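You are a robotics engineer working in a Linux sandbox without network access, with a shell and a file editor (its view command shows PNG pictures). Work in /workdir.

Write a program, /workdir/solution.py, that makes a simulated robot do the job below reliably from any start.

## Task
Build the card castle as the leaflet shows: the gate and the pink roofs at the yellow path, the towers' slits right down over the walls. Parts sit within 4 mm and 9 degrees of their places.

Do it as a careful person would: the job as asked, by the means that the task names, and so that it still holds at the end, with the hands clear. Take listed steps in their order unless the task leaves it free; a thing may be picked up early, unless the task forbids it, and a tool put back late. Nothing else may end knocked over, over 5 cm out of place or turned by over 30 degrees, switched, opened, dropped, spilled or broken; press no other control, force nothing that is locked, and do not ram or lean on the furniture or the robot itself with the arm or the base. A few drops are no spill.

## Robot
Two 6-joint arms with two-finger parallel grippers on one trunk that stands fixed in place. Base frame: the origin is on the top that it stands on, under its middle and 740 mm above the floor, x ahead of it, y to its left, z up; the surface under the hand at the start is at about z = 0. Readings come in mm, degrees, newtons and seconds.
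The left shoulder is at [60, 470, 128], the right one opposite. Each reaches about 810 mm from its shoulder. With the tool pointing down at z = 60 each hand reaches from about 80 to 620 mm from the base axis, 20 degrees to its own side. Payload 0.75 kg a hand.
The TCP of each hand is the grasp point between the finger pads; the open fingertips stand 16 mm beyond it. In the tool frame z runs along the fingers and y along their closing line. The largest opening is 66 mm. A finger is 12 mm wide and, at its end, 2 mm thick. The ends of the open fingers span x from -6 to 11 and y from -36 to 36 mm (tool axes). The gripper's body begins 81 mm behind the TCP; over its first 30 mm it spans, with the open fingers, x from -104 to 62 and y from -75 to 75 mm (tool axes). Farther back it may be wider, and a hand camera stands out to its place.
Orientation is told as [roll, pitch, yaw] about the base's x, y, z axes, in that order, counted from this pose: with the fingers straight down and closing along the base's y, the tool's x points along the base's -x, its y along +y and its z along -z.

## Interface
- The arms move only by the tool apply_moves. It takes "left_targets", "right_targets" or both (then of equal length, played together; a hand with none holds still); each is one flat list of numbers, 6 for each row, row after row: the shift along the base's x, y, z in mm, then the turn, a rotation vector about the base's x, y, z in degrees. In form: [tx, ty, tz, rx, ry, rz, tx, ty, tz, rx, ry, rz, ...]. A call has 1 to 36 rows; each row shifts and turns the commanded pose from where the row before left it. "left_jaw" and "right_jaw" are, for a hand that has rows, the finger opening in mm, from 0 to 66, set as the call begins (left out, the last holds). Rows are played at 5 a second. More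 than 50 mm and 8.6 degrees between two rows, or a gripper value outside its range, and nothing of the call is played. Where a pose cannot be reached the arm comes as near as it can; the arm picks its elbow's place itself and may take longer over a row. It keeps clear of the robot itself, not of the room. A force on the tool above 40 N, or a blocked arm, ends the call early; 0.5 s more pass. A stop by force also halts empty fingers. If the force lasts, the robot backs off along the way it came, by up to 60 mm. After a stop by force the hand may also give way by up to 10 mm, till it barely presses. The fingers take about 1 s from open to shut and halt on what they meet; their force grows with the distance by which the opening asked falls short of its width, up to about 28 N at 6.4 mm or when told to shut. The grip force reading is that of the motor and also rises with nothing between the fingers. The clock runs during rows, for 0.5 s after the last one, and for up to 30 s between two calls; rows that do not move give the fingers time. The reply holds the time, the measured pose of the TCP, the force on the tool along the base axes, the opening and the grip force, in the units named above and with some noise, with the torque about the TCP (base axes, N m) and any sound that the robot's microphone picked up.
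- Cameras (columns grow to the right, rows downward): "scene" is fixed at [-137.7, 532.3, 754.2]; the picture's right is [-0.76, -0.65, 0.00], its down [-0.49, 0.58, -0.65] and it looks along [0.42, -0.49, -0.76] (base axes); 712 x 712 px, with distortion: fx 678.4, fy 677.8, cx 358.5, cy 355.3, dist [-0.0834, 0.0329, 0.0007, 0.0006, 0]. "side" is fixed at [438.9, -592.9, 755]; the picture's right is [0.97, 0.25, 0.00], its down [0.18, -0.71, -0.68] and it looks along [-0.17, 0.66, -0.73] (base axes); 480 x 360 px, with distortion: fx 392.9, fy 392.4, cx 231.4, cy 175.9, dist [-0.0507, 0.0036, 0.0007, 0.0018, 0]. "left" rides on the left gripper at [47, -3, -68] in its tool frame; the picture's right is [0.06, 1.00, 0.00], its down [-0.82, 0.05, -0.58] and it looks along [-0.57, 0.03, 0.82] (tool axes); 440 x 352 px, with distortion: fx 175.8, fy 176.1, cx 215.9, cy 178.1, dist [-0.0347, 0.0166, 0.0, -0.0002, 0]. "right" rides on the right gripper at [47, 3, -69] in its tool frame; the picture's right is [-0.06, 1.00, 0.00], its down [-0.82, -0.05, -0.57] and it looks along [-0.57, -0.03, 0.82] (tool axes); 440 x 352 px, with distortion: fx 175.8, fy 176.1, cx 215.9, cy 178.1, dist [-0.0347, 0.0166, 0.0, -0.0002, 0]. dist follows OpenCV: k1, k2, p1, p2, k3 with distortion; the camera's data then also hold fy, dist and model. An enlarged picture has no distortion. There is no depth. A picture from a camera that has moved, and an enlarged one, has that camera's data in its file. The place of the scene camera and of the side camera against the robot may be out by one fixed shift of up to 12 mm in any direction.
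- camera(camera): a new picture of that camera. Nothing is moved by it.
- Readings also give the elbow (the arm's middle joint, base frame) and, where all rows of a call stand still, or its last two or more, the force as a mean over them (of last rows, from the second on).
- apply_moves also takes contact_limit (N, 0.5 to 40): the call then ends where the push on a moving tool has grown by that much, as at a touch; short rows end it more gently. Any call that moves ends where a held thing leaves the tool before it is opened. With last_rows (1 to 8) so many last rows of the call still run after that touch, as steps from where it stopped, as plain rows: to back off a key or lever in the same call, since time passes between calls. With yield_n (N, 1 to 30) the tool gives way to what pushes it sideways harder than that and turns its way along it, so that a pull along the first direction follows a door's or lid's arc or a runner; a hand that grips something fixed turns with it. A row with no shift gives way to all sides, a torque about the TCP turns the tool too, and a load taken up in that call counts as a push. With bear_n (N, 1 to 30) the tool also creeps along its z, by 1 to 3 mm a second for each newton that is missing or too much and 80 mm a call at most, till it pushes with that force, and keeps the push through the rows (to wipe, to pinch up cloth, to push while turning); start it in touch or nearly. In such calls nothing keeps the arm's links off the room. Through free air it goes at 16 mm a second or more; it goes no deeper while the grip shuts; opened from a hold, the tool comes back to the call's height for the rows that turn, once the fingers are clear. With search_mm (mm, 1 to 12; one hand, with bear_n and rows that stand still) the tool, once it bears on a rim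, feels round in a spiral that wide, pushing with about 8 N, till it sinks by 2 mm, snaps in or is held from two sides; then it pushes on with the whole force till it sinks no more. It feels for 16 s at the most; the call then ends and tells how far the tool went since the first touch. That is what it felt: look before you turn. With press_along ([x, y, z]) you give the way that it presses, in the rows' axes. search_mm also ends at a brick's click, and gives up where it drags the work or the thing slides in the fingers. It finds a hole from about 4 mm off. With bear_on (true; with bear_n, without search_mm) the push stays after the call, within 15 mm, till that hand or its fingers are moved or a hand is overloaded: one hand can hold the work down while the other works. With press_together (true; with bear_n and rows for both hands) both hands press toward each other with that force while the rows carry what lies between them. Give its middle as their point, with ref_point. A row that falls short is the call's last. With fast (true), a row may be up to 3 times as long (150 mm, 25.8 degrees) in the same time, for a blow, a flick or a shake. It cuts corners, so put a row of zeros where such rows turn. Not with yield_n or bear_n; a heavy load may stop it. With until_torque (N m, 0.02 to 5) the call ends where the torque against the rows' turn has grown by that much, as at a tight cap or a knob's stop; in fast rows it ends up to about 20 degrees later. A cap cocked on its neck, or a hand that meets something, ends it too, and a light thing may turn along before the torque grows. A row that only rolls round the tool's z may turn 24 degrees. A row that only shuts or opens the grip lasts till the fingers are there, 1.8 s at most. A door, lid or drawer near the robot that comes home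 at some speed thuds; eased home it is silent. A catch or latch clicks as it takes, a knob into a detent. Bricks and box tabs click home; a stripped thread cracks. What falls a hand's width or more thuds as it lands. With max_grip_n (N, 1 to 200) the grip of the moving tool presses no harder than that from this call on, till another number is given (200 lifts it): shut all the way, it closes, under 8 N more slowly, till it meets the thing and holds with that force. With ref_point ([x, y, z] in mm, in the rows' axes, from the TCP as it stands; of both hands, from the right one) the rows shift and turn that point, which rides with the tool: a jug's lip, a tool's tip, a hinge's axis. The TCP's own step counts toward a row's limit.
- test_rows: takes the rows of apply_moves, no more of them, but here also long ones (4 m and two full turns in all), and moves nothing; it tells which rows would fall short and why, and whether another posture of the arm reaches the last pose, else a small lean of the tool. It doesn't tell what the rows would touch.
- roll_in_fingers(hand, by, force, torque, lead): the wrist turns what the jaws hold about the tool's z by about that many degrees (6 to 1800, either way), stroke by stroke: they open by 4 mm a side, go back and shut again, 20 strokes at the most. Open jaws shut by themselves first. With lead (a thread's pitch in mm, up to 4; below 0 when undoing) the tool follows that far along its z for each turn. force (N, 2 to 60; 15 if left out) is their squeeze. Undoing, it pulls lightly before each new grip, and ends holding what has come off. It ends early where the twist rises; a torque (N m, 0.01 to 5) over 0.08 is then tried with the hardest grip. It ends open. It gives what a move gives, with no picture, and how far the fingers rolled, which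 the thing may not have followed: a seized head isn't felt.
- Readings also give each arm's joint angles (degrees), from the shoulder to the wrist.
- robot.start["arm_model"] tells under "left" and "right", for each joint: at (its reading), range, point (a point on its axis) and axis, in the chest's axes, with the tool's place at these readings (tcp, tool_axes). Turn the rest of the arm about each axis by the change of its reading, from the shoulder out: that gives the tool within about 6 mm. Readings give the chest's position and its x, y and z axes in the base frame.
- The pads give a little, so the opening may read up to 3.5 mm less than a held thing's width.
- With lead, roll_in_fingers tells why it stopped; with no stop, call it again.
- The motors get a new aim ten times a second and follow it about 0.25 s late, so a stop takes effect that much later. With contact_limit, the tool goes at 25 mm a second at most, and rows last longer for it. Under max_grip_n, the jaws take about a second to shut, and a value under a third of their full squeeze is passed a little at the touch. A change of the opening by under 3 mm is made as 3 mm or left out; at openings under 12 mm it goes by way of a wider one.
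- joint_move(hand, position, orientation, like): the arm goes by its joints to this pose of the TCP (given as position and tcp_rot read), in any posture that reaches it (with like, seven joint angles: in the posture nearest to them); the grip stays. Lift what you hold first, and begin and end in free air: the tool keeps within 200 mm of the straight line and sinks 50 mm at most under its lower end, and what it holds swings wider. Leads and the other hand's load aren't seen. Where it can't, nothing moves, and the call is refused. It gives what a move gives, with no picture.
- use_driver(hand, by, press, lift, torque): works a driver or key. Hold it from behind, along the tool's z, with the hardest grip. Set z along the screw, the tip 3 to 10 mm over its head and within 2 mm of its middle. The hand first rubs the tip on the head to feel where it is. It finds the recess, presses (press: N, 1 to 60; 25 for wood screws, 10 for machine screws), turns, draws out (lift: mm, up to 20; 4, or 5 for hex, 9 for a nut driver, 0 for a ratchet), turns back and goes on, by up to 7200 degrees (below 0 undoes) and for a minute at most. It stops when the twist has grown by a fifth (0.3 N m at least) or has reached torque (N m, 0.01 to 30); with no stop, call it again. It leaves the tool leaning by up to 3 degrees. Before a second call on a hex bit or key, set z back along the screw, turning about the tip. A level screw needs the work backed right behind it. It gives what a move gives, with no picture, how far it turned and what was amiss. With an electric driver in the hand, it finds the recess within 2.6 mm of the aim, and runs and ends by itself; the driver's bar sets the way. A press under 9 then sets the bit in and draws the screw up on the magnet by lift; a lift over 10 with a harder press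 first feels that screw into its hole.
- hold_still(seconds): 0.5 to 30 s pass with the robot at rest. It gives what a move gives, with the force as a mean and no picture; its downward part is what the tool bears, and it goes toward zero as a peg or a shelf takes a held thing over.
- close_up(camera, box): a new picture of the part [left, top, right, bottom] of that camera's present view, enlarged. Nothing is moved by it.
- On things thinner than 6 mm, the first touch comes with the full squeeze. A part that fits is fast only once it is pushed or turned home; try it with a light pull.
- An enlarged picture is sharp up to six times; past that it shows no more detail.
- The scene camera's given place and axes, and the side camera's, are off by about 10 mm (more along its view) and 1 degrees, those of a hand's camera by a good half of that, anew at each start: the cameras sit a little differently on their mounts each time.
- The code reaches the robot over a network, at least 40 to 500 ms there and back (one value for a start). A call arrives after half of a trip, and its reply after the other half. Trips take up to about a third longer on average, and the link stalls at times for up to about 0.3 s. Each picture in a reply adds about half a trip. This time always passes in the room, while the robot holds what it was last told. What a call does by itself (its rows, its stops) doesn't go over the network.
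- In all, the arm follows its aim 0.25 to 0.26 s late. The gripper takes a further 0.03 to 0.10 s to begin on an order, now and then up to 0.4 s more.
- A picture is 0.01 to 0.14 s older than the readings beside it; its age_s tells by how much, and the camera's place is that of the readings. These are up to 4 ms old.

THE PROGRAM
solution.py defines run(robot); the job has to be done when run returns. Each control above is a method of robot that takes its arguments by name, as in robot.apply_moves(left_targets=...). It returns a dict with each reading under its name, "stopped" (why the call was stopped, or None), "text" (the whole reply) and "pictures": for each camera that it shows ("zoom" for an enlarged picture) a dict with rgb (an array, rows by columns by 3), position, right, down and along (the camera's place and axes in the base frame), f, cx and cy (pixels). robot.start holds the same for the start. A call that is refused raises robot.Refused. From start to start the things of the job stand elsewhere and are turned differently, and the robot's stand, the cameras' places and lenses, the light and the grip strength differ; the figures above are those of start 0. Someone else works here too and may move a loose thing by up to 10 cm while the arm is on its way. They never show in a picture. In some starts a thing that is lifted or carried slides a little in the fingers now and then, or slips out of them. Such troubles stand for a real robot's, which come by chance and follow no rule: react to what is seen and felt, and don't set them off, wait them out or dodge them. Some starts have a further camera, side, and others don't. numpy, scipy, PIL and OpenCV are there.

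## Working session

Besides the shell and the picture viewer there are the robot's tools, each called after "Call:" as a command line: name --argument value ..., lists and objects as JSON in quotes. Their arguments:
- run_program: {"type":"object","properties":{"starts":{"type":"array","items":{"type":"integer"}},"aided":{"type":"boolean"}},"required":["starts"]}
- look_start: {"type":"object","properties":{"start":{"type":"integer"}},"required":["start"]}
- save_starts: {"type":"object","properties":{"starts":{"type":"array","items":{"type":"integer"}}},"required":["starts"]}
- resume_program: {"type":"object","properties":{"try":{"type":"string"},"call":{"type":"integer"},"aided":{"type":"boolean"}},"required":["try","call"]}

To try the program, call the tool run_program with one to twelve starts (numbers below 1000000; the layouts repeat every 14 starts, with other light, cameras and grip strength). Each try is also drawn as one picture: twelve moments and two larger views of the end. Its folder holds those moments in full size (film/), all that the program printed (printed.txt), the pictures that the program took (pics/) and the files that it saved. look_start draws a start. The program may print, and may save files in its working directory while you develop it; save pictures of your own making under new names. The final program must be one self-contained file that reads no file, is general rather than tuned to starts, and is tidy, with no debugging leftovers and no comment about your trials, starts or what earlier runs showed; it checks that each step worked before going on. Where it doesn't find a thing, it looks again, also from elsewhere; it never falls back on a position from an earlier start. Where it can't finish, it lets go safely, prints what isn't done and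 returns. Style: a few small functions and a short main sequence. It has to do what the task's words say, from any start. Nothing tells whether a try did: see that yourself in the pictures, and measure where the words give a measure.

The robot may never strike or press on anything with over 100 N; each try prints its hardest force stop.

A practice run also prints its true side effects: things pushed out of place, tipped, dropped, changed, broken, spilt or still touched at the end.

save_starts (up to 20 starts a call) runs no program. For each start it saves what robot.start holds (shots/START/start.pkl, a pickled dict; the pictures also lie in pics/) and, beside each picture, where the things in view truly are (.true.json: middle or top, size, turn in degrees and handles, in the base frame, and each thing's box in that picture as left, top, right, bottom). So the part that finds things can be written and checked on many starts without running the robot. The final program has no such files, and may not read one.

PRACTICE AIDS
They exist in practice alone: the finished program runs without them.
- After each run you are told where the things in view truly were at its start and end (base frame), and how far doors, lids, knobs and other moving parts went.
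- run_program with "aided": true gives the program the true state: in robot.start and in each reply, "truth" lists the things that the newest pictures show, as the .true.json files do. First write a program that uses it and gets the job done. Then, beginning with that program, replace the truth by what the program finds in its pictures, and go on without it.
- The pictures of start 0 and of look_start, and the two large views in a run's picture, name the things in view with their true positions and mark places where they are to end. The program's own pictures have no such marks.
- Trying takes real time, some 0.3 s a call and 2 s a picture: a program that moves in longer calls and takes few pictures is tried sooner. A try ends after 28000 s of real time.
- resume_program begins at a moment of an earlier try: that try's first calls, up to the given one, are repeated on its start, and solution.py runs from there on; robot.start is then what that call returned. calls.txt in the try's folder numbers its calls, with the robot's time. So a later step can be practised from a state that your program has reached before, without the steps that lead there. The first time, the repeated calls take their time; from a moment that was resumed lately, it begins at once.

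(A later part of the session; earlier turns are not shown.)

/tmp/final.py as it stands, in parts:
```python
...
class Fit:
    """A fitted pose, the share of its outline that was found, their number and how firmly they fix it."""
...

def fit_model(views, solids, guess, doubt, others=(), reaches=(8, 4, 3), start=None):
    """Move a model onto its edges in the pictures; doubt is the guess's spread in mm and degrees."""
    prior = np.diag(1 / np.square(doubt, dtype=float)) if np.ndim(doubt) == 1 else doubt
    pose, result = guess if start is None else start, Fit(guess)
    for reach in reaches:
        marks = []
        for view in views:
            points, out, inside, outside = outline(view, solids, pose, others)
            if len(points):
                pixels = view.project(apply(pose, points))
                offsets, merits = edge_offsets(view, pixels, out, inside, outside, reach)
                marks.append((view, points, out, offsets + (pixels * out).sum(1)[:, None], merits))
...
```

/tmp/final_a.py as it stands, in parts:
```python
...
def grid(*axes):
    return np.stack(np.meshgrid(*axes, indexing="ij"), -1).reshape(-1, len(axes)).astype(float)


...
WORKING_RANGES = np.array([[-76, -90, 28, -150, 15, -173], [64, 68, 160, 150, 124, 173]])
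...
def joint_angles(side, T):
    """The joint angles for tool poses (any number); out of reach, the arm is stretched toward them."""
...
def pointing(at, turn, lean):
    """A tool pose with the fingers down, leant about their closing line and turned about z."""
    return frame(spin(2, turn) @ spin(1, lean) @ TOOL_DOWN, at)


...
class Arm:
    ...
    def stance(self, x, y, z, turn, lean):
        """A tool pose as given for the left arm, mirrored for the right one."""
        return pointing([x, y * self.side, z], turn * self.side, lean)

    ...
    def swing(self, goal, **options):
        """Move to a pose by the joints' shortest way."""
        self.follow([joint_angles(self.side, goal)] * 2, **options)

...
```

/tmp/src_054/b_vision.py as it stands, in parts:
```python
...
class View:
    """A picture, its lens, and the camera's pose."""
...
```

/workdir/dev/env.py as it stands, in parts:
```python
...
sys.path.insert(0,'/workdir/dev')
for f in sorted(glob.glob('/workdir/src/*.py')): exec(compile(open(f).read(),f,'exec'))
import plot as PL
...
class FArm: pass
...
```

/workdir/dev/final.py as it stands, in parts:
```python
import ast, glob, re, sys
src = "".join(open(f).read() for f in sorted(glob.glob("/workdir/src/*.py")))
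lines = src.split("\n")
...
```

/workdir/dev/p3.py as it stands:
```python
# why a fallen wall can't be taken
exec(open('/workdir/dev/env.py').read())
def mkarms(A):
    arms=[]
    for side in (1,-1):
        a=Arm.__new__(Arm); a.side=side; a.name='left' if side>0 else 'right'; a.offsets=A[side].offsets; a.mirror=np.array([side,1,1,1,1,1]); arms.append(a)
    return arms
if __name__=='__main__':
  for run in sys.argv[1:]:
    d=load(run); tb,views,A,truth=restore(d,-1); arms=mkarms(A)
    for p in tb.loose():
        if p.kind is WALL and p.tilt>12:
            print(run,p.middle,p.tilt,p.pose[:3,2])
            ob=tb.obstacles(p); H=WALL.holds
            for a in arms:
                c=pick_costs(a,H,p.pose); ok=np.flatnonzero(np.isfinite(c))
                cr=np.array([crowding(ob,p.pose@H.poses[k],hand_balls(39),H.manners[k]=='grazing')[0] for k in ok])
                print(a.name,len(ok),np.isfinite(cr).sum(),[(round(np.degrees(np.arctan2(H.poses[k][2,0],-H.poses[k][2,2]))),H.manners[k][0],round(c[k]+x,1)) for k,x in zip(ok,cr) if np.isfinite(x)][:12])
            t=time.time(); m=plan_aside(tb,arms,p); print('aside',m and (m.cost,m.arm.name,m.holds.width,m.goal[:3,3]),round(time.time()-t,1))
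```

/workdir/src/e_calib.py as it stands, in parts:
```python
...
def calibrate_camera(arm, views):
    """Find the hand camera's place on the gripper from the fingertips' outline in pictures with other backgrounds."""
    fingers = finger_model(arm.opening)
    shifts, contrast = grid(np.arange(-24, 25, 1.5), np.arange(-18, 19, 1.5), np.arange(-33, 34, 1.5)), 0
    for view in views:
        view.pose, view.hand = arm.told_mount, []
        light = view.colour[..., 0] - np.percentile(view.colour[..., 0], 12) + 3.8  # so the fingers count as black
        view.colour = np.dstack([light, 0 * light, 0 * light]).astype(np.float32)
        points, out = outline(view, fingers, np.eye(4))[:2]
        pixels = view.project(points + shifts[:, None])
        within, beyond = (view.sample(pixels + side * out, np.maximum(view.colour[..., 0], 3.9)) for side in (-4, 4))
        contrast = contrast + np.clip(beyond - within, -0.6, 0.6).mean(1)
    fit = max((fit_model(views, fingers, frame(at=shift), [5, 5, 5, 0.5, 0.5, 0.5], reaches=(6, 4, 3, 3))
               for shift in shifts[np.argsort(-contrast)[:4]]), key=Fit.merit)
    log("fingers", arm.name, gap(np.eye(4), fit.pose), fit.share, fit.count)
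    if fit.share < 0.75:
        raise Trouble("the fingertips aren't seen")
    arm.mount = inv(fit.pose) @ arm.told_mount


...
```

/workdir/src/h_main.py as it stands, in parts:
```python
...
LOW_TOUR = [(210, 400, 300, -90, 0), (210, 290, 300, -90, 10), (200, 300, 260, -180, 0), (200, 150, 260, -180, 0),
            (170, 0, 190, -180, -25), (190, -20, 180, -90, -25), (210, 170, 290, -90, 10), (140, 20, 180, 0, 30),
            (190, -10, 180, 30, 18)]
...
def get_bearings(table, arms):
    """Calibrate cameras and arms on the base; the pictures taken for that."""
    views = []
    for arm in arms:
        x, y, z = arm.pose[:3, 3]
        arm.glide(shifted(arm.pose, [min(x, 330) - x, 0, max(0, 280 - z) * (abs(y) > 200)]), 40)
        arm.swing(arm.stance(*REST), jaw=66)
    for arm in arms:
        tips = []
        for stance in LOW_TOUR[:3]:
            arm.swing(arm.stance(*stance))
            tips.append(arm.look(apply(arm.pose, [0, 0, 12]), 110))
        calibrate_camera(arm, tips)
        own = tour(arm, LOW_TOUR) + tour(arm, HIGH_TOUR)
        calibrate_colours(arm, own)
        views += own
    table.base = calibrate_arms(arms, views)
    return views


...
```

View /tmp/a.png

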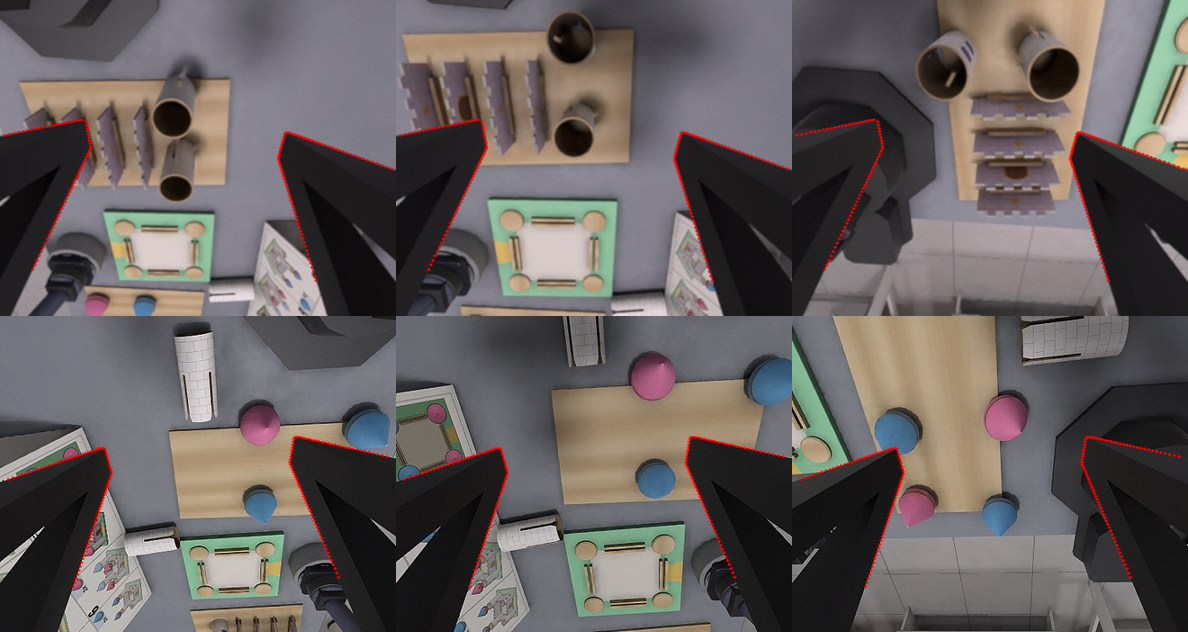

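```bash
cd /workdir && python3 - <<'EOF'
def sub2(f,a,b):
    f='/workdir/src/'+f; s=open(f).read(); assert s.count(a)==1,(f,a); open(f,'w').write(s.replace(a,b))
sub2('h_main.py','''        for stance in LOW_TOUR[:3]:
            arm.swing(arm.stance(*stance))
''','''        for stance in LOW_TOUR[:2]:
            arm.swing(arm.stance(*stance + table.rng.uniform([0, -20, 0, 0, 0], [30, 20, 0, 15, 0])))
''')
sub2('e_calib.py','''"""Find the hand camera's place on the gripper from the fingertips' outline in pictures with other backgrounds."""''','''"""Find the hand camera's place on the gripper from the outline of the fingertips in some pictures."""''')
EOF
cat > /tmp/l.py <<'EOF'
exec(open('/workdir/dev/env.py').read())
for st in LOW_TOUR[:2]:
    w=[]
    for j in grid([0,30],[-20,20],[0],[0,15],[0]):
        x,y,z,t,l=st+j; q=joint_angles(1,pointing([x,y,z],t,l)); w.append(np.minimum(q-WORKING_RANGES[0],WORKING_RANGES[1]-q).min())
    print(st,np.round(w))
EOF
python3 /tmp/l.py; python3 dev/final.py && cp solution.py /tmp/final_b.py && cp -r src /tmp/src_058 && diff /tmp/final_a.py solution.py
```

```text
(210, 400, 300, -90, 0) [17. 17. 16. 16. 19. 19. 18. 18.]
(210, 290, 300, -90, 10) [13. 12. 13. 12. 14. 13. 14. 13.]
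1970 lines
627,642c627,643
< def calibrate_camera(arm):
<     """Find the hand camera's place on the gripper from the outline of the fingertips; whether they were seen."""
<     view, fingers = arm.look(apply(arm.pose, [0, 0, 12]), 110), finger_model(arm.opening)
<     view.pose, view.hand = arm.told_mount, []
<     view.colour[..., 1:] = 0
<     light = view.colour[..., 0].copy()
<     points, out = outline(view, fingers, np.eye(4))[:2]
<     shifts = grid(np.arange(-18, 19, 1.5), np.arange(-15, 16, 1.5), np.arange(-27, 28, 1.5))
<     pixels = view.project(points + shifts[:, None])
<     contrast = np.clip(view.sample(pixels + 5 * out, light) - view.sample(pixels - 5 * out, light), -0.6, 0.6)
<     fit = max((fit_model([view], fingers, np.eye(4), [5, 5, 5, 0.5, 0.5, 0.5], reaches=(10, 6, 4, 3),
<                          start=frame(at=shift)) for shift in shifts[np.argsort(-contrast.sum(1))[:6]]),
<               key=lambda fit: fit.count)
<     if fit.share > 0.8:
<         arm.mount = inv(fit.pose) @ arm.told_mount
<     return fit.share > 0.8
---
> def calibrate_camera(arm, views):
>     """Find the hand camera's place on the gripper from the outline of the fingertips in some pictures."""
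>     fingers = finger_model(arm.opening)
>     shifts, contrast = grid(np.arange(-24, 25, 1.5), np.arange(-18, 19, 1.5), np.arange(-33, 34, 1.5)), 0
>     for view in views:
>         view.pose, view.hand = arm.told_mount, []
>         light = view.colour[..., 0] - np.percentile(view.colour[..., 0], 12) + 3.8  # so the fingers count as black
>         view.colour = np.dstack([light, 0 * light, 0 * light]).astype(np.float32)
>         points, out = outline(view, fingers, np.eye(4))[:2]
>         pixels = view.project(points + shifts[:, None])
>         within, beyond = (view.sample(pixels + side * out, np.maximum(view.colour[..., 0], 3.9)) for side in (-4, 4))
>         contrast = contrast + np.clip(beyond - within, -0.6, 0.6).mean(1)
>     fit = max((fit_model(views, fingers, frame(at=shift), [5, 5, 5, 0.5, 0.5, 0.5], reaches=(6, 4, 3, 3))
>                for shift in shifts[np.argsort(-contrast)[:4]]), key=Fit.merit)
>     if fit.share < 0.75:
>         raise Trouble("the fingertips aren't seen")
>     arm.mount = inv(fit.pose) @ arm.told_mount
1615a1617
>     arm.holds = move.holds
1628c1630
<     arm.part, arm.held, arm.holds, part.place = part, inv(arm.pose) @ part.pose, move.holds, None
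---
>     arm.part, arm.held, part.place = part, inv(arm.pose) @ part.pose, None
1842c1844,1845
<     arm.set_jaw(min(66, arm.opening + 8), rows=3)
---
>     if arm.holds and arm.opening < arm.holds.opening - 3:  # opened wider, the fingers would jam between merlons
>         arm.set_jaw(min(arm.holds.opening, arm.opening + 8))
1879,1882c1882,1886
<         for stance in LOW_TOUR[:4]:
<             arm.swing(arm.stance(*stance))
<             if calibrate_camera(arm):
<                 break
---
>         tips = []
>         for stance in LOW_TOUR[:2]:
>             arm.swing(arm.stance(*stance + table.rng.uniform([0, -20, 0, 0, 0], [30, 20, 0, 15, 0])))
>             tips.append(arm.look(apply(arm.pose, [0, 0, 12]), 110))
>         calibrate_camera(arm, tips)
```

```bash
cd /workdir && grep -n "start=" src/*.py; python3 - <<'EOF'
import glob
for f in glob.glob('/workdir/src/*.py'):
    s=open(f).read(); t=s.replace("reaches=(8, 4, 3), start=None):","reaches=(8, 4, 3)):").replace("pose, result = guess if start is None else start, Fit(guess)","pose, result = guess, Fit(guess)")
    if t!=s: open(f,'w').write(t); print('edited',f)
EOF
grep -n "start=" src/*.py; python3 dev/final.py && cp solution.py /tmp/final_b.py && rm -rf /tmp/src_058 && cp -r src /tmp/src_058; python3 -m pyflakes solution.py 2>/dev/null; python3 -c "import runpy; runpy.run_path('solution.py')"
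```

```text
src/b_vision.py:217:def fit_model(views, solids, guess, doubt, others=(), reaches=(8, 4, 3), start=None):
edited /workdir/src/b_vision.py
1970 lines
```

Call:
run_program --starts '[224,225,226,227,228,229,230,231,232,233,234,235]' --aided false

```text
start 224: the program ran to its end; ended at 1421 s after 875 calls; force stops 0; side effects: none; picture: runs/059_start224/film.png
truly, at the start (base frame, mm): castle base middle [216.0, -49.0, 10.0], turned -91.0 degrees; gate wall middle [305.0, -262.0, 38.0], turned 91.0 degrees; slit tower middle [125.0, -329.0, 54.0], turned -120.0 degrees; pink tower roof middle [331.0, 156.0, 39.0], turned -110.0 degrees; castle wall middle [260.0, -262.0, 38.0], turned 91.0 degrees; slit tower middle [158.0, -217.0, 54.0], turned 116.0 degrees; pink tower roof middle [207.0, 243.0, 39.0], turned -67.0 degrees; castle wall middle [215.0, -263.0, 38.0], turned 91.0 degrees; slit tower middle [10.0, 195.0, 22.0], turned -78.0 degrees; blue tower roof middle [353.0, 271.0, 39.0], turned -75.0 degrees; castle wall middle [350.0, -261.0, 38.0], turned 91.0 degrees; slit tower middle [107.0, 293.0, 54.0], turned 130.0 degrees; blue tower roof middle [202.0, 112.0, 36.0], turned -134.0 degrees; tower board middle [219.0, 214.0, 3.0], turned 92.0 degrees; wall board middle [235.0, -263.0, 10.0], turned 91.0 degrees
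truly, at the end (base frame, mm): castle base middle [216.0, -49.0, 10.0], turned -91.0 degrees; gate wall middle [151.0, -49.0, 44.0], turned 90.0 degrees; slit tower middle [280.0, -115.0, 60.0], turned 89.0 degrees; pink tower roof middle [151.0, -113.0, 130.0], turned -63.0 degrees; castle wall middle [218.0, 16.0, 44.0], turned 0.0 degrees; slit tower middle [151.0, -113.0, 60.0], turned -1.0 degrees; pink tower roof middle [152.0, 17.0, 130.0], turned -21.0 degrees; castle wall middle [281.0, -50.0, 44.0], turned 90.0 degrees; slit tower middle [152.0, 17.0, 60.0], turned -91.0 degrees; blue tower roof middle [282.0, 15.0, 130.0], turned -83.0 degrees; castle wall middle [216.0, -114.0, 44.0], turned 0.0 degrees; slit tower middle [282.0, 15.0, 60.0], turned 179.0 degrees; blue tower roof middle [280.0, -114.0, 130.0], turned -119.0 degrees; wall board middle [234.0, -263.0, 10.0], turned 91.0 degrees; tower board middle [219.0, 214.0, 3.0], turned 92.0 degrees
Looking again: the tower has slipped.
Looking again: a pink roof isn't where it was.
The castle is built.

start 225: the program did not end by itself; ended at 13 s after 10 calls; force stops 0; side effects: none; picture: runs/059_start225/film.png
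truly, at the start (base frame, mm): castle base middle [210.0, -4.0, 10.0], turned -92.0 degrees; gate wall middle [55.0, 200.0, 38.0], turned -90.0 degrees; slit tower middle [239.0, 270.0, 54.0], turned -45.0 degrees; pink tower roof middle [44.0, -201.0, 39.0], turned 79.0 degrees; castle wall middle [100.0, 200.0, 38.0], turned -90.0 degrees; slit tower middle [257.0, 141.0, 54.0], turned 93.0 degrees; pink tower roof middle [153.0, -305.0, 39.0], turned -18.0 degrees; castle wall middle [145.0, 200.0, 38.0], turned -90.0 degrees; slit tower middle [309.0, -152.0, 22.0], turned 158.0 degrees; blue tower roof middle [28.0, -286.0, 39.0], turned 79.0 degrees; castle wall middle [10.0, 200.0, 38.0], turned -90.0 degrees; slit tower middle [307.0, -313.0, 44.0], turned -93.0 degrees; blue tower roof middle [133.0, -218.0, 39.0], turned 79.0 degrees; castle leaflet middle [443.0, -105.0, 133.0], turned -94.0 degrees; tower board middle [125.0, -260.0, 3.0], turned -101.0 degrees; wall board middle [125.0, 200.0, 10.0], turned -90.0 degrees
truly, at the end (base frame, mm): castle base middle [210.0, -4.0, 10.0], turned -92.0 degrees; gate wall middle [55.0, 200.0, 38.0], turned -90.0 degrees; slit tower middle [239.0, 270.0, 54.0], turned -45.0 degrees; pink tower roof middle [44.0, -201.0, 39.0], turned 79.0 degrees; castle wall middle [100.0, 200.0, 38.0], turned -90.0 degrees; slit tower middle [257.0, 141.0, 54.0], turned 93.0 degrees; pink tower roof middle [153.0, -305.0, 39.0], turned -18.0 degrees; castle wall middle [145.0, 200.0, 38.0], turned -90.0 degrees; slit tower middle [309.0, -152.0, 22.0], turned 158.0 degrees; blue tower roof middle [28.0, -286.0, 39.0], turned 79.0 degrees; castle wall middle [10.0, 200.0, 38.0], turned -90.0 degrees; slit tower middle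 [307.0, -313.0, 44.0], turned -93.0 degrees; blue tower roof middle [133.0, -218.0, 39.0], turned 79.0 degrees; wall board middle [125.0, 200.0, 10.0], turned -90.0 degrees; coin chute middle [330.0, -695.0, 46.0], turned 180.0 degrees; tower board middle [125.0, -260.0, 3.0], turned -101.0 degrees

start 226: the program did not end by itself; ended at 11 s after 10 calls; force stops 0; side effects: none; picture: runs/059_start226/film.png
truly, at the start (base frame, mm): castle base middle [160.0, -30.0, 10.0], turned -90.0 degrees; gate wall middle [40.0, 216.0, 38.0], turned -95.0 degrees; slit tower middle [211.0, 283.0, 54.0], turned -130.0 degrees; pink tower roof middle [7.0, -214.0, 39.0], turned 101.0 degrees; castle wall middle [85.0, 212.0, 38.0], turned -95.0 degrees; slit tower middle [138.0, 78.0, 33.0], turned -8.0 degrees; pink tower roof middle [135.0, -324.0, 39.0], turned 130.0 degrees; castle wall middle [130.0, 208.0, 38.0], turned -95.0 degrees; slit tower middle [211.0, -174.0, 54.0], turned -111.0 degrees; blue tower roof middle [25.0, -323.0, 39.0], turned 20.0 degrees; castle wall middle [-5.0, 220.0, 38.0], turned -95.0 degrees; slit tower middle [318.0, -292.0, 22.0], turned -86.0 degrees; blue tower roof middle [129.0, -187.0, 39.0], turned -76.0 degrees; castle leaflet middle [438.0, -56.0, 133.0], turned -83.0 degrees; tower board middle [110.0, -258.0, 3.0], turned -89.0 degrees; coin chute middle [330.0, -695.0, 46.0], turned -180.0 degrees
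truly, at the end (base frame, mm): castle base middle [160.0, -30.0, 10.0], turned -90.0 degrees; gate wall middle [40.0, 216.0, 38.0], turned -95.0 degrees; slit tower middle [211.0, 283.0, 54.0], turned -130.0 degrees; pink tower roof middle [7.0, -214.0, 39.0], turned 101.0 degrees; castle wall middle [85.0, 212.0, 38.0], turned -95.0 degrees; slit tower middle [138.0, 78.0, 33.0], turned -8.0 degrees; pink tower roof middle [135.0, -324.0, 39.0], turned 130.0 degrees; castle wall middle [130.0, 208.0, 38.0], turned -95.0 degrees; slit tower middle [211.0, -174.0, 54.0], turned -111.0 degrees; blue tower roof middle [25.0, -323.0, 39.0], turned 20.0 degrees; castle wall middle [-5.0, 220.0, 38.0], turned -95.0 degrees; slit tower middle [318.0, -292.0, 22.0], turned -86.0 degrees; blue tower roof middle [129.0, -187.0, 39.0], turned -76.0 degrees; wall board middle [110.0, 210.0, 10.0], turned -95.0 degrees; coin chute middle [330.0, -695.0, 46.0], turned -180.0 degrees; tower board middle [110.0, -258.0, 3.0], turned -89.0 degrees

start 227: the program ran to its end; ended at 917 s after 693 calls; force stops 0; side effects: none; picture: runs/059_start227/film.png
truly, at the start (base frame, mm): castle base middle [201.0, -26.0, 10.0], turned -92.0 degrees; gate wall middle [44.0, 218.0, 38.0], turned -93.0 degrees; slit tower middle [201.0, 281.0, 54.0], turned -106.0 degrees; pink tower roof middle [36.0, -179.0, 39.0], turned -73.0 degrees; castle wall middle [89.0, 216.0, 38.0], turned -93.0 degrees; slit tower middle [209.0, 144.0, 54.0], turned 170.0 degrees; pink tower roof middle [142.0, -301.0, 39.0], turned 83.0 degrees; castle wall middle [134.0, 214.0, 38.0], turned -93.0 degrees; slit tower middle [248.0, -195.0, 54.0], turned 52.0 degrees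; blue tower roof middle [26.0, -288.0, 39.0], turned -60.0 degrees; castle wall middle [-1.0, 220.0, 38.0], turned -93.0 degrees; slit tower middle [273.0, -325.0, 54.0], turned 22.0 degrees; blue tower roof middle [152.0, -215.0, 39.0], turned 83.0 degrees; tower board middle [147.0, -258.0, 3.0], turned -97.0 degrees; castle leaflet middle [443.0, -65.0, 133.0], turned -90.0 degrees; wall board middle [114.0, 215.0, 10.0], turned -93.0 degrees
truly, at the end (base frame, mm): castle base middle [201.0, -26.0, 10.0], turned -92.0 degrees; gate wall middle [136.0, -23.0, 44.0], turned -92.0 degrees; slit tower middle [138.0, 40.0, 60.0], turned -93.0 degrees; pink tower roof middle [139.0, 40.0, 130.0], turned -79.0 degrees; castle wall middle [204.0, 38.0, 44.0], turned -2.0 degrees; slit tower middle [268.0, 36.0, 60.0], turned 178.0 degrees; pink tower roof middle [134.0, -88.0, 130.0], turned 87.0 degrees; castle wall middle [266.0, -27.0, 44.0], turned -92.0 degrees; slit tower middle [134.0, -89.0, 60.0], turned -1.0 degrees; blue tower roof middle [268.0, 36.0, 130.0], turned -131.0 degrees; castle wall middle [200.0, -91.0, 44.0], turned -2.0 degrees; slit tower middle [264.0, -93.0, 60.0], turned 87.0 degrees; blue tower roof middle [264.0, -93.0, 130.0], turned 77.0 degrees; castle leaflet middle [443.0, -65.0, 133.0], turned -90.0 degrees; tower board middle [147.0, -258.0, 3.0], turned -97.0 degrees; wall board middle [114.0, 215.0, 10.0], turned -93.0 degrees
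The castle is built.

start 228: the program ran to its end; ended at 975 s after 686 calls; force stops 0; side effects: none; picture: runs/059_start228/film.png
truly, at the start (base frame, mm): castle base middle [182.0, 39.0, 10.0], turned -89.0 degrees; gate wall middle [35.0, 258.0, 38.0], turned -94.0 degrees; slit tower middle [160.0, 359.0, 50.0], turned -141.0 degrees; pink tower roof middle [3.0, -152.0, 39.0], turned -32.0 degrees; castle wall middle [80.0, 255.0, 38.0], turned -94.0 degrees; slit tower middle [232.0, 218.0, 54.0], turned 59.0 degrees; pink tower roof middle [117.0, -260.0, 39.0], turned 84.0 degrees; castle wall middle [125.0, 252.0, 38.0], turned -94.0 degrees; slit tower middle [244.0, -189.0, 54.0], turned -57.0 degrees; blue tower roof middle [2.0, -288.0, 39.0], turned -18.0 degrees; castle wall middle [-10.0, 262.0, 38.0], turned -94.0 degrees; slit tower middle [186.0, -257.0, 54.0], turned -103.0 degrees; blue tower roof middle [125.0, -120.0, 36.0], turned -176.0 degrees; castle leaflet middle [498.0, -4.0, 133.0], turned -81.0 degrees; tower board middle [122.0, -217.0, 3.0], turned -96.0 degrees; wall board middle [105.0, 253.0, 10.0], turned -94.0 degrees
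truly, at the end (base frame, mm): castle base middle [182.0, 39.0, 10.0], turned -89.0 degrees; gate wall middle [117.0, 38.0, 44.0], turned -89.0 degrees; slit tower middle [116.0, 103.0, 60.0], turned -88.0 degrees; pink tower roof middle [116.0, 103.0, 130.0], turned -40.0 degrees; castle wall middle [182.0, 104.0, 44.0], turned 1.0 degrees; slit tower middle [246.0, 105.0, 60.0], turned -179.0 degrees; pink tower roof middle [119.0, -27.0, 130.0], turned 69.0 degrees; castle wall middle [247.0, 41.0, 44.0], turned -90.0 degrees; slit tower middle [118.0, -27.0, 60.0], turned 1.0 degrees; blue tower roof middle [249.0, -25.0, 130.0], turned -62.0 degrees; castle wall middle [182.0, -26.0, 44.0], turned 1.0 degrees; slit tower middle [248.0, -25.0, 60.0], turned 92.0 degrees; blue tower roof middle [246.0, 105.0, 130.0], turned -171.0 degrees; tower board middle [122.0, -217.0, 3.0], turned -96.0 degrees; wall board middle [105.0, 253.0, 10.0], turned -94.0 degrees; castle leaflet middle [498.0, -4.0, 133.0], turned -81.0 degrees
The castle is built.

start 229: the program ran to its end; ended at 1322 s after 824 calls; force stops 0; side effects: none; picture: runs/059_start229/film.png
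truly, at the start (base frame, mm): castle base middle [166.0, 21.0, 10.0], turned -87.0 degrees; gate wall middle [54.0, 255.0, 38.0], turned -85.0 degrees; slit tower middle [189.0, 336.0, 54.0], turned 81.0 degrees; pink tower roof middle [13.0, -168.0, 39.0], turned 106.0 degrees; castle wall middle [99.0, 259.0, 38.0], turned -85.0 degrees; slit tower middle [195.0, 246.0, 54.0], turned 18.0 degrees; pink tower roof middle [136.0, -308.0, 36.0], turned 5.0 degrees; castle wall middle [144.0, 263.0, 38.0], turned -85.0 degrees; slit tower middle [320.0, -85.0, 22.0], turned 100.0 degrees; blue tower roof middle [-8.0, -290.0, 39.0], turned 96.0 degrees; castle wall middle [10.0, 251.0, 38.0], turned -85.0 degrees; slit tower middle [217.0, -368.0, 22.0], turned 3.0 degrees; blue tower roof middle [125.0, -167.0, 39.0], turned 90.0 degrees; coin chute middle [330.0, -645.0, 46.0], turned -180.0 degrees; wall board middle [124.0, 261.0, 10.0], turned -85.0 degrees; tower board middle [125.0, -210.0, 3.0], turned -90.0 degrees
truly, at the end (base frame, mm): castle base middle [166.0, 21.0, 10.0], turned -87.0 degrees; gate wall middle [101.0, 18.0, 44.0], turned -87.0 degrees; slit tower middle [228.0, 89.0, 60.0], turned -177.0 degrees; pink tower roof middle [98.0, 82.0, 130.0], turned 97.0 degrees; castle wall middle [231.0, 25.0, 44.0], turned -87.0 degrees; slit tower middle [235.0, -40.0, 60.0], turned 94.0 degrees; pink tower roof middle [105.0, -47.0, 130.0], turned -108.0 degrees; castle wall middle [163.0, 86.0, 44.0], turned 3.0 degrees; slit tower middle [105.0, -47.0, 60.0], turned 4.0 degrees; blue tower roof middle [228.0, 89.0, 130.0], turned 14.0 degrees; castle wall middle [170.0, -44.0, 44.0], turned 3.0 degrees; slit tower middle [98.0, 82.0,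 60.0], turned -88.0 degrees; blue tower roof middle [235.0, -41.0, 130.0], turned 77.0 degrees; castle leaflet middle [470.0, -90.0, 133.0], turned -85.0 degrees; wall board middle [124.0, 261.0, 10.0], turned -85.0 degrees; tower board middle [125.0, -210.0, 3.0], turned -90.0 degrees
Looking again: the castle isn't where it was.
The castle is built.

start 230: the program ran to its end; ended at 1052 s after 699 calls; force stops 0; side effects: none; picture: runs/059_start230/film.png
truly, at the start (base frame, mm): castle base middle [166.0, 26.0, 10.0], turned -90.0 degrees; gate wall middle [74.0, 264.0, 38.0], turned -90.0 degrees; slit tower middle [217.0, 312.0, 54.0], turned 156.0 degrees; pink tower roof middle [20.0, -148.0, 39.0], turned -84.0 degrees; castle wall middle [119.0, 264.0, 38.0], turned -90.0 degrees; slit tower middle [209.0, 192.0, 54.0], turned -135.0 degrees; pink tower roof middle [140.0, -248.0, 39.0], turned 82.0 degrees; castle wall middle [164.0, 264.0, 38.0], turned -90.0 degrees; slit tower middle [258.0, -146.0, 54.0], turned 157.0 degrees; blue tower roof middle [16.0, -285.0, 36.0], turned 112.0 degrees; castle wall middle [29.0, 265.0, 38.0], turned -90.0 degrees; slit tower middle [256.0, -259.0, 54.0], turned -142.0 degrees; blue tower roof middle [153.0, -163.0, 39.0], turned 82.0 degrees; tower board middle [147.0, -205.0, 3.0], turned -98.0 degrees; coin chute middle [330.0, -645.0, 46.0], turned 180.0 degrees; wall board middle [144.0, 264.0, 10.0], turned -90.0 degrees
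truly, at the end (base frame, mm): castle base middle [166.0, 26.0, 10.0], turned -90.0 degrees; gate wall middle [101.0, 26.0, 44.0], turned -90.0 degrees; slit tower middle [232.0, 90.0, 60.0], turned -180.0 degrees; pink tower roof middle [102.0, 90.0, 130.0], turned -97.0 degrees; castle wall middle [168.0, 91.0, 44.0], turned 0.0 degrees; slit tower middle [102.0, 91.0, 60.0], turned -91.0 degrees; pink tower roof middle [102.0, -39.0, 130.0], turned 104.0 degrees; castle wall middle [231.0, 24.0, 44.0], turned -91.0 degrees; slit tower middle [231.0, -40.0, 60.0], turned 90.0 degrees; blue tower roof middle [231.0, 90.0, 130.0], turned 23.0 degrees; castle wall middle [166.0, -40.0, 44.0], turned -1.0 degrees; slit tower middle [101.0, -39.0, 60.0], turned 0.0 degrees; blue tower roof middle [231.0, -40.0, 130.0], turned 52.0 degrees; castle leaflet middle [455.0, 47.0, 133.0], turned -78.0 degrees; wall board middle [144.0, 264.0, 10.0], turned -90.0 degrees; tower board middle [147.0, -205.0, 3.0], turned -98.0 degrees
The castle is built.

start 231: the program ran to its end; ended at 1165 s after 802 calls; force stops 0; side effects: none; picture: runs/059_start231/film.png
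truly, at the start (base frame, mm): castle base middle [192.0, 28.0, 10.0], turned 79.0 degrees; gate wall middle [245.0, -200.0, 38.0], turned 90.0 degrees; slit tower middle [101.0, -330.0, 48.0], turned 141.0 degrees; pink tower roof middle [299.0, 231.0, 39.0], turned -49.0 degrees; castle wall middle [200.0, -200.0, 38.0], turned 90.0 degrees; slit tower middle [37.0, -135.0, 54.0], turned -165.0 degrees; pink tower roof middle [178.0, 326.0, 39.0], turned 26.0 degrees; castle wall middle [155.0, -200.0, 38.0], turned 90.0 degrees; slit tower middle [44.0, 233.0, 54.0], turned -164.0 degrees; blue tower roof middle [284.0, 319.0, 39.0], turned 40.0 degrees; castle wall middle [290.0, -200.0, 38.0], turned 90.0 degrees; slit tower middle [-42.0, 274.0, 22.0], turned -97.0 degrees; blue tower roof middle [171.0, 227.0, 39.0], turned -92.0 degrees; wall board middle [175.0, -200.0, 10.0], turned 90.0 degrees; tower board middle [173.0, 270.0, 3.0], turned 88.0 degrees
truly, at the end (base frame, mm): castle base middle [192.0, 28.0, 10.0], turned 79.0 degrees; gate wall middle [256.0, 16.0, 44.0], turned 79.0 degrees; slit tower middle [244.0, -48.0, 60.0], turned 79.0 degrees; pink tower roof middle [244.0, -47.0, 130.0], turned 91.0 degrees; castle wall middle [179.0, -36.0, 44.0], turned -11.0 degrees; slit tower middle [268.0, 80.0, 60.0], turned 169.0 degrees; pink tower roof middle [269.0, 80.0, 130.0], turned 52.0 degrees; castle wall middle [128.0, 40.0, 44.0], turned 79.0 degrees; slit tower middle [141.0, 104.0, 60.0], turned -100.0 degrees; blue tower roof middle [117.0, -23.0, 130.0], turned -7.0 degrees; castle wall middle [205.0, 92.0, 44.0], turned -11.0 degrees; slit tower middle [116.0, -23.0, 60.0], turned -10.0 degrees; blue tower roof middle [141.0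, 105.0, 130.0], turned -95.0 degrees; wall board middle [175.0, -200.0, 10.0], turned 90.0 degrees; tower board middle [173.0, 270.0, 3.0], turned 88.0 degrees
Looking again: the tower didn't stay where it was put.
The castle is built.

start 232: the program ran to its end; ended at 1017 s after 699 calls; force stops 0; side effects: none; picture: runs/059_start232/film.png
truly, at the start (base frame, mm): castle base middle [169.0, -32.0, 10.0], turned -93.0 degrees; gate wall middle [77.0, 184.0, 38.0], turned -87.0 degrees; slit tower middle [236.0, 327.0, 48.0], turned -120.0 degrees; pink tower roof middle [6.0, -196.0, 39.0], turned 75.0 degrees; castle wall middle [122.0, 187.0, 38.0], turned -87.0 degrees; slit tower middle [216.0, 168.0, 54.0], turned -19.0 degrees; pink tower roof middle [166.0, -272.0, 39.0], turned 96.0 degrees; castle wall middle [167.0, 189.0, 38.0], turned -87.0 degrees; slit tower middle [235.0, -191.0, 54.0], turned 2.0 degrees; blue tower roof middle [-17.0, -288.0, 36.0], turned -43.0 degrees; castle wall middle [32.0, 182.0, 38.0], turned -87.0 degrees; slit tower middle [248.0, -318.0, 54.0], turned 156.0 degrees; blue tower roof middle [143.0, -200.0, 39.0], turned -97.0 degrees; castle leaflet middle [485.0, -133.0, 133.0], turned -109.0 degrees; wall board middle [147.0, 188.0, 10.0], turned -87.0 degrees; tower board middle [137.0, -263.0, 3.0], turned -93.0 degrees
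truly, at the end (base frame, mm): castle base middle [169.0, -32.0, 10.0], turned -93.0 degrees; gate wall middle [104.0, -29.0, 44.0], turned -93.0 degrees; slit tower middle [237.0, 29.0, 60.0], turned 177.0 degrees; pink tower roof middle [108.0, 36.0, 130.0], turned 68.0 degrees; castle wall middle [234.0, -35.0, 44.0], turned -93.0 degrees; slit tower middle [107.0, 36.0, 60.0], turned -94.0 degrees; pink tower roof middle [101.0, -93.0, 130.0], turned 88.0 degrees; castle wall middle [171.0, 32.0, 44.0], turned -3.0 degrees; slit tower middle [100.0, -94.0, 60.0], turned -3.0 degrees; blue tower roof middle [237.0, 28.0, 130.0], turned -91.0 degrees; castle wall middle [165.0, -97.0, 44.0], turned -3.0 degrees; slit tower middle [230.0, -101.0, 60.0], turned 86.0 degrees; blue tower roof middle [230.0, -102.0, 130.0], turned -103.0 degrees; castle leaflet middle [485.0, -133.0, 133.0], turned -109.0 degrees; tower board middle [137.0, -263.0, 3.0], turned -93.0 degrees; wall board middle [146.0, 188.0, 10.0], turned -87.0 degrees
The castle is built.

start 233: the program ran to its end; ended at 950 s after 679 calls; force stops 0; side effects: none; picture: runs/059_start233/film.png
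truly, at the start (base frame, mm): castle base middle [181.0, 2.0, 10.0], turned -93.0 degrees; gate wall middle [87.0, 210.0, 38.0], turned -87.0 degrees; slit tower middle [198.0, 372.0, 48.0], turned -21.0 degrees; pink tower roof middle [21.0, -141.0, 39.0], turned 20.0 degrees; castle wall middle [132.0, 213.0, 38.0], turned -87.0 degrees; slit tower middle [265.0, 186.0, 54.0], turned 48.0 degrees; pink tower roof middle [136.0, -275.0, 39.0], turned 81.0 degrees; castle wall middle [177.0, 215.0, 38.0], turned -87.0 degrees; slit tower middle [275.0, -210.0, 54.0], turned 21.0 degrees; blue tower roof middle [-17.0, -263.0, 36.0], turned 0.0 degrees; castle wall middle [42.0, 208.0, 38.0], turned -87.0 degrees; slit tower middle [213.0, -270.0, 54.0], turned -101.0 degrees; blue tower roof middle [150.0, -190.0, 39.0], turned 81.0 degrees; castle leaflet middle [503.0, -87.0, 133.0], turned -76.0 degrees; coin chute middle [330.0, -645.0, 46.0], turned 180.0 degrees; wall board middle [157.0, 214.0, 10.0], turned -87.0 degrees
truly, at the end (base frame, mm): castle base middle [181.0, 2.0, 10.0], turned -93.0 degrees; gate wall middle [116.0, 5.0, 44.0], turned -93.0 degrees; slit tower middle [249.0, 64.0, 60.0], turned 176.0 degrees; pink tower roof middle [120.0, 70.0, 130.0], turned 23.0 degrees; castle wall middle [183.0, 67.0, 44.0], turned -3.0 degrees; slit tower middle [119.0, 70.0, 60.0], turned -93.0 degrees; pink tower roof middle [113.0, -59.0, 130.0], turned 84.0 degrees; castle wall middle [246.0, 0.0, 44.0], turned -93.0 degrees; slit tower middle [113.0, -60.0, 60.0], turned -3.0 degrees; blue tower roof middle [250.0, 63.0, 130.0], turned -37.0 degrees; castle wall middle [178.0, -63.0, 44.0], turned -3.0 degrees; slit tower middle [243.0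, -66.0, 60.0], turned 87.0 degrees; blue tower roof middle [243.0, -67.0, 130.0], turned 68.0 degrees; castle leaflet middle [503.0, -87.0, 133.0], turned -76.0 degrees; tower board middle [143.0, -233.0, 3.0], turned -99.0 degrees; wall board middle [157.0, 214.0, 10.0], turned -87.0 degrees
The castle is built.

start 234: the program ran to its end; ended at 1229 s after 768 calls; force stops 0; side effects: none; picture: runs/059_start234/film.png
truly, at the start (base frame, mm): castle base middle [184.0, -7.0, 10.0], turned -92.0 degrees; gate wall middle [87.0, 215.0, 38.0], turned -94.0 degrees; slit tower middle [236.0, 273.0, 54.0], turned 144.0 degrees; pink tower roof middle [0.0, -174.0, 36.0], turned -9.0 degrees; castle wall middle [132.0, 211.0, 38.0], turned -94.0 degrees; slit tower middle [217.0, 152.0, 54.0], turned -13.0 degrees; pink tower roof middle [145.0, -345.0, 39.0], turned -26.0 degrees; castle wall middle [177.0, 208.0, 38.0], turned -94.0 degrees; slit tower middle [224.0, -122.0, 31.0], turned 7.0 degrees; blue tower roof middle [14.0, -282.0, 39.0], turned 0.0 degrees; castle wall middle [42.0, 218.0, 38.0], turned -94.0 degrees; slit tower middle [225.0, -305.0, 54.0], turned -118.0 degrees; blue tower roof middle [148.0, -222.0, 39.0], turned 85.0 degrees; tower board middle [144.0, -264.0, 3.0], turned -95.0 degrees; castle leaflet middle [461.0, -93.0, 133.0], turned -96.0 degrees; wall board middle [157.0, 210.0, 10.0], turned -94.0 degrees
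truly, at the end (base frame, mm): castle base middle [184.0, -7.0, 10.0], turned -92.0 degrees; gate wall middle [119.0, -4.0, 44.0], turned -92.0 degrees; slit tower middle [250.0, 56.0, 60.0], turned 178.0 degrees; pink tower roof middle [121.0, 59.0, 130.0], turned -40.0 degrees; castle wall middle [186.0, 58.0, 44.0], turned -2.0 degrees; slit tower middle [121.0, 60.0, 60.0], turned -92.0 degrees; pink tower roof middle [118.0, -70.0, 130.0], turned -43.0 degrees; castle wall middle [249.0, -8.0, 44.0], turned -91.0 degrees; slit tower middle [247.0, -73.0, 60.0], turned 88.0 degrees; blue tower roof middle [251.0, 56.0, 130.0], turned -60.0 degrees; castle wall middle [182.0, -71.0, 44.0], turned -1.0 degrees; slit tower middle [117.0, -70.0, 60.0], turned -1.0 degrees; blue tower roof middle [247.0, -73.0, 130.0], turned 147.0 degrees; castle leaflet middle [461.0, -93.0, 133.0], turned -96.0 degrees; tower board middle [144.0, -264.0, 3.0], turned -95.0 degrees; wall board middle [157.0, 210.0, 10.0], turned -94.0 degrees
The castle is built.

start 235: the program ran to its end; ended at 1124 s after 778 calls; force stops 0; side effects: none; picture: runs/059_start235/film.png
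truly, at the start (base frame, mm): castle base middle [173.0, -42.0, 10.0], turned 85.0 degrees; gate wall middle [38.0, 201.0, 38.0], turned -90.0 degrees; slit tower middle [190.0, 285.0, 54.0], turned 29.0 degrees; pink tower roof middle [7.0, -256.0, 39.0], turned -172.0 degrees; castle wall middle [83.0, 202.0, 38.0], turned -90.0 degrees; slit tower middle [204.0, 160.0, 54.0], turned 110.0 degrees; pink tower roof middle [104.0, -298.0, 39.0], turned 89.0 degrees; castle wall middle [128.0, 202.0, 38.0], turned -90.0 degrees; slit tower middle [212.0, -204.0, 54.0], turned -147.0 degrees; blue tower roof middle [2.0, -330.0, 39.0], turned 5.0 degrees; castle wall middle [-7.0, 201.0, 38.0], turned -90.0 degrees; slit tower middle [168.0, -290.0, 54.0], turned -5.0 degrees; blue tower roof middle [105.0, -212.0, 39.0], turned 89.0 degrees; castle leaflet middle [422.0, -80.0, 133.0], turned -86.0 degrees; wall board middle [108.0, 202.0, 10.0], turned -90.0 degrees; tower board middle [104.0, -255.0, 3.0], turned -91.0 degrees
truly, at the end (base frame, mm): castle base middle [173.0, -42.0, 10.0], turned 85.0 degrees; gate wall middle [238.0, -48.0, 44.0], turned -95.0 degrees; slit tower middle [114.0, 28.0, 60.0], turned -96.0 degrees; pink tower roof middle [243.0, 16.0, 130.0], turned 160.0 degrees; castle wall middle [108.0, -37.0, 44.0], turned -95.0 degrees; slit tower middle [243.0, 17.0, 60.0], turned 176.0 degrees; pink tower roof middle [232.0, -112.0, 130.0], turned 93.0 degrees; castle wall middle [179.0, 22.0, 44.0], turned -5.0 degrees; slit tower middle [232.0, -112.0, 60.0], turned 86.0 degrees; blue tower roof middle [114.0, 28.0, 130.0], turned -53.0 degrees; castle wall middle [167.0, -107.0, 44.0], turned -5.0 degrees; slit tower middle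 [103.0, -102.0, 60.0], turned -4.0 degrees; blue tower roof middle [103.0, -102.0, 130.0], turned 68.0 degrees; castle leaflet middle [422.0, -80.0, 133.0], turned -86.0 degrees; tower board middle [104.0, -255.0, 3.0], turned -91.0 degrees; wall board middle [108.0, 202.0, 10.0], turned -90.0 degrees
Looking again: stopped in row 7 (left hand): the held thing left the tool; the commanded pose is now the measured one.
The castle is built.
```

```bash
cd /workdir; for s in 225 226; do echo "-- $s"; cat runs/059_start$s/printed.txt; tail -3 runs/059_start$s/calls.txt; ls runs/059_start$s; done; cat dev/mem.py | head -20; cat > /tmp/m.py <<'EOF'
exec(open('/workdir/dev/g3.py').read())
import tracemalloc,resource
o=E[147]; A=FArm(); A.opening,A.told_mount,A.name=o['opening'],o['mount'],o['h']
tracemalloc.start(); t=time.time(); calibrate_camera(A,[View(o['pic']),View(o['pic'])]); print('peak MB',tracemalloc.get_traced_memory()[1]/1e6,time.time()-t)
EOF
OMP_NUM_THREADS=1 python3 /tmp/m.py
```

```text
-- 225
8 10.9 s close_up
9 12.8 s apply_moves
10 13.1 s close_up
calls.txt
film
film.png
pics
printed.txt
solution.py
-- 226
8 9.1 s close_up
9 10.6 s apply_moves
10 10.6 s close_up
calls.txt
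film
film.png
pics
printed.txt
solution.py
exec(open('/workdir/dev/p3.py').read().split("if __name__")[0])
import tracemalloc, resource
def log(*a): pass
def peak(name,f):
    tracemalloc.start(); t=time.time(); r=f(); print(name,round(tracemalloc.get_traced_memory()[1]/1e6),'MB',round(time.time()-t,1),'s'); tracemalloc.stop(); return r
print('rss at start',resource.getrusage(0).ru_maxrss//1024)
d=load('046_start110'); tb,views,A,truth=restore(d,0); arms=mkarms(A); del d
print('views',len(views),sum(v.colour.nbytes for v in views)/1e6)
vo=peak('votes',lambda:Votes(views,[]))
tb.leaflet=peak('leaflet',lambda:find_leaflet(views,vo,tb.rng))
peak('parts',lambda:find_parts(tb,views,vo))
tb.spots=peak('spots',lambda:resting_spots(tb,arms,Votes(views,tb.parts).flat_spots()))
tb.parts[4].gate=True
for k in (TOWER,BLUE,WALL):
    p=max(tb.of_kind(k),key=lambda p:p.tilt)
    g,c=peak('rest '+k.name,lambda:resting_poses(tb,arms,p))
    m=peak('move '+k.name,lambda:plan_move(tb,arms,p,g,c)); print(m and m.cost)
    peak('build '+k.name,lambda:plan_building(tb,arms,[p],dict(tb.work_left())[p.name]))
fingers left [-6.77  4.06 13.25  0.23  0.    0.48] 0.99 322
peak MB 840.677627 3.227336883544922
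```

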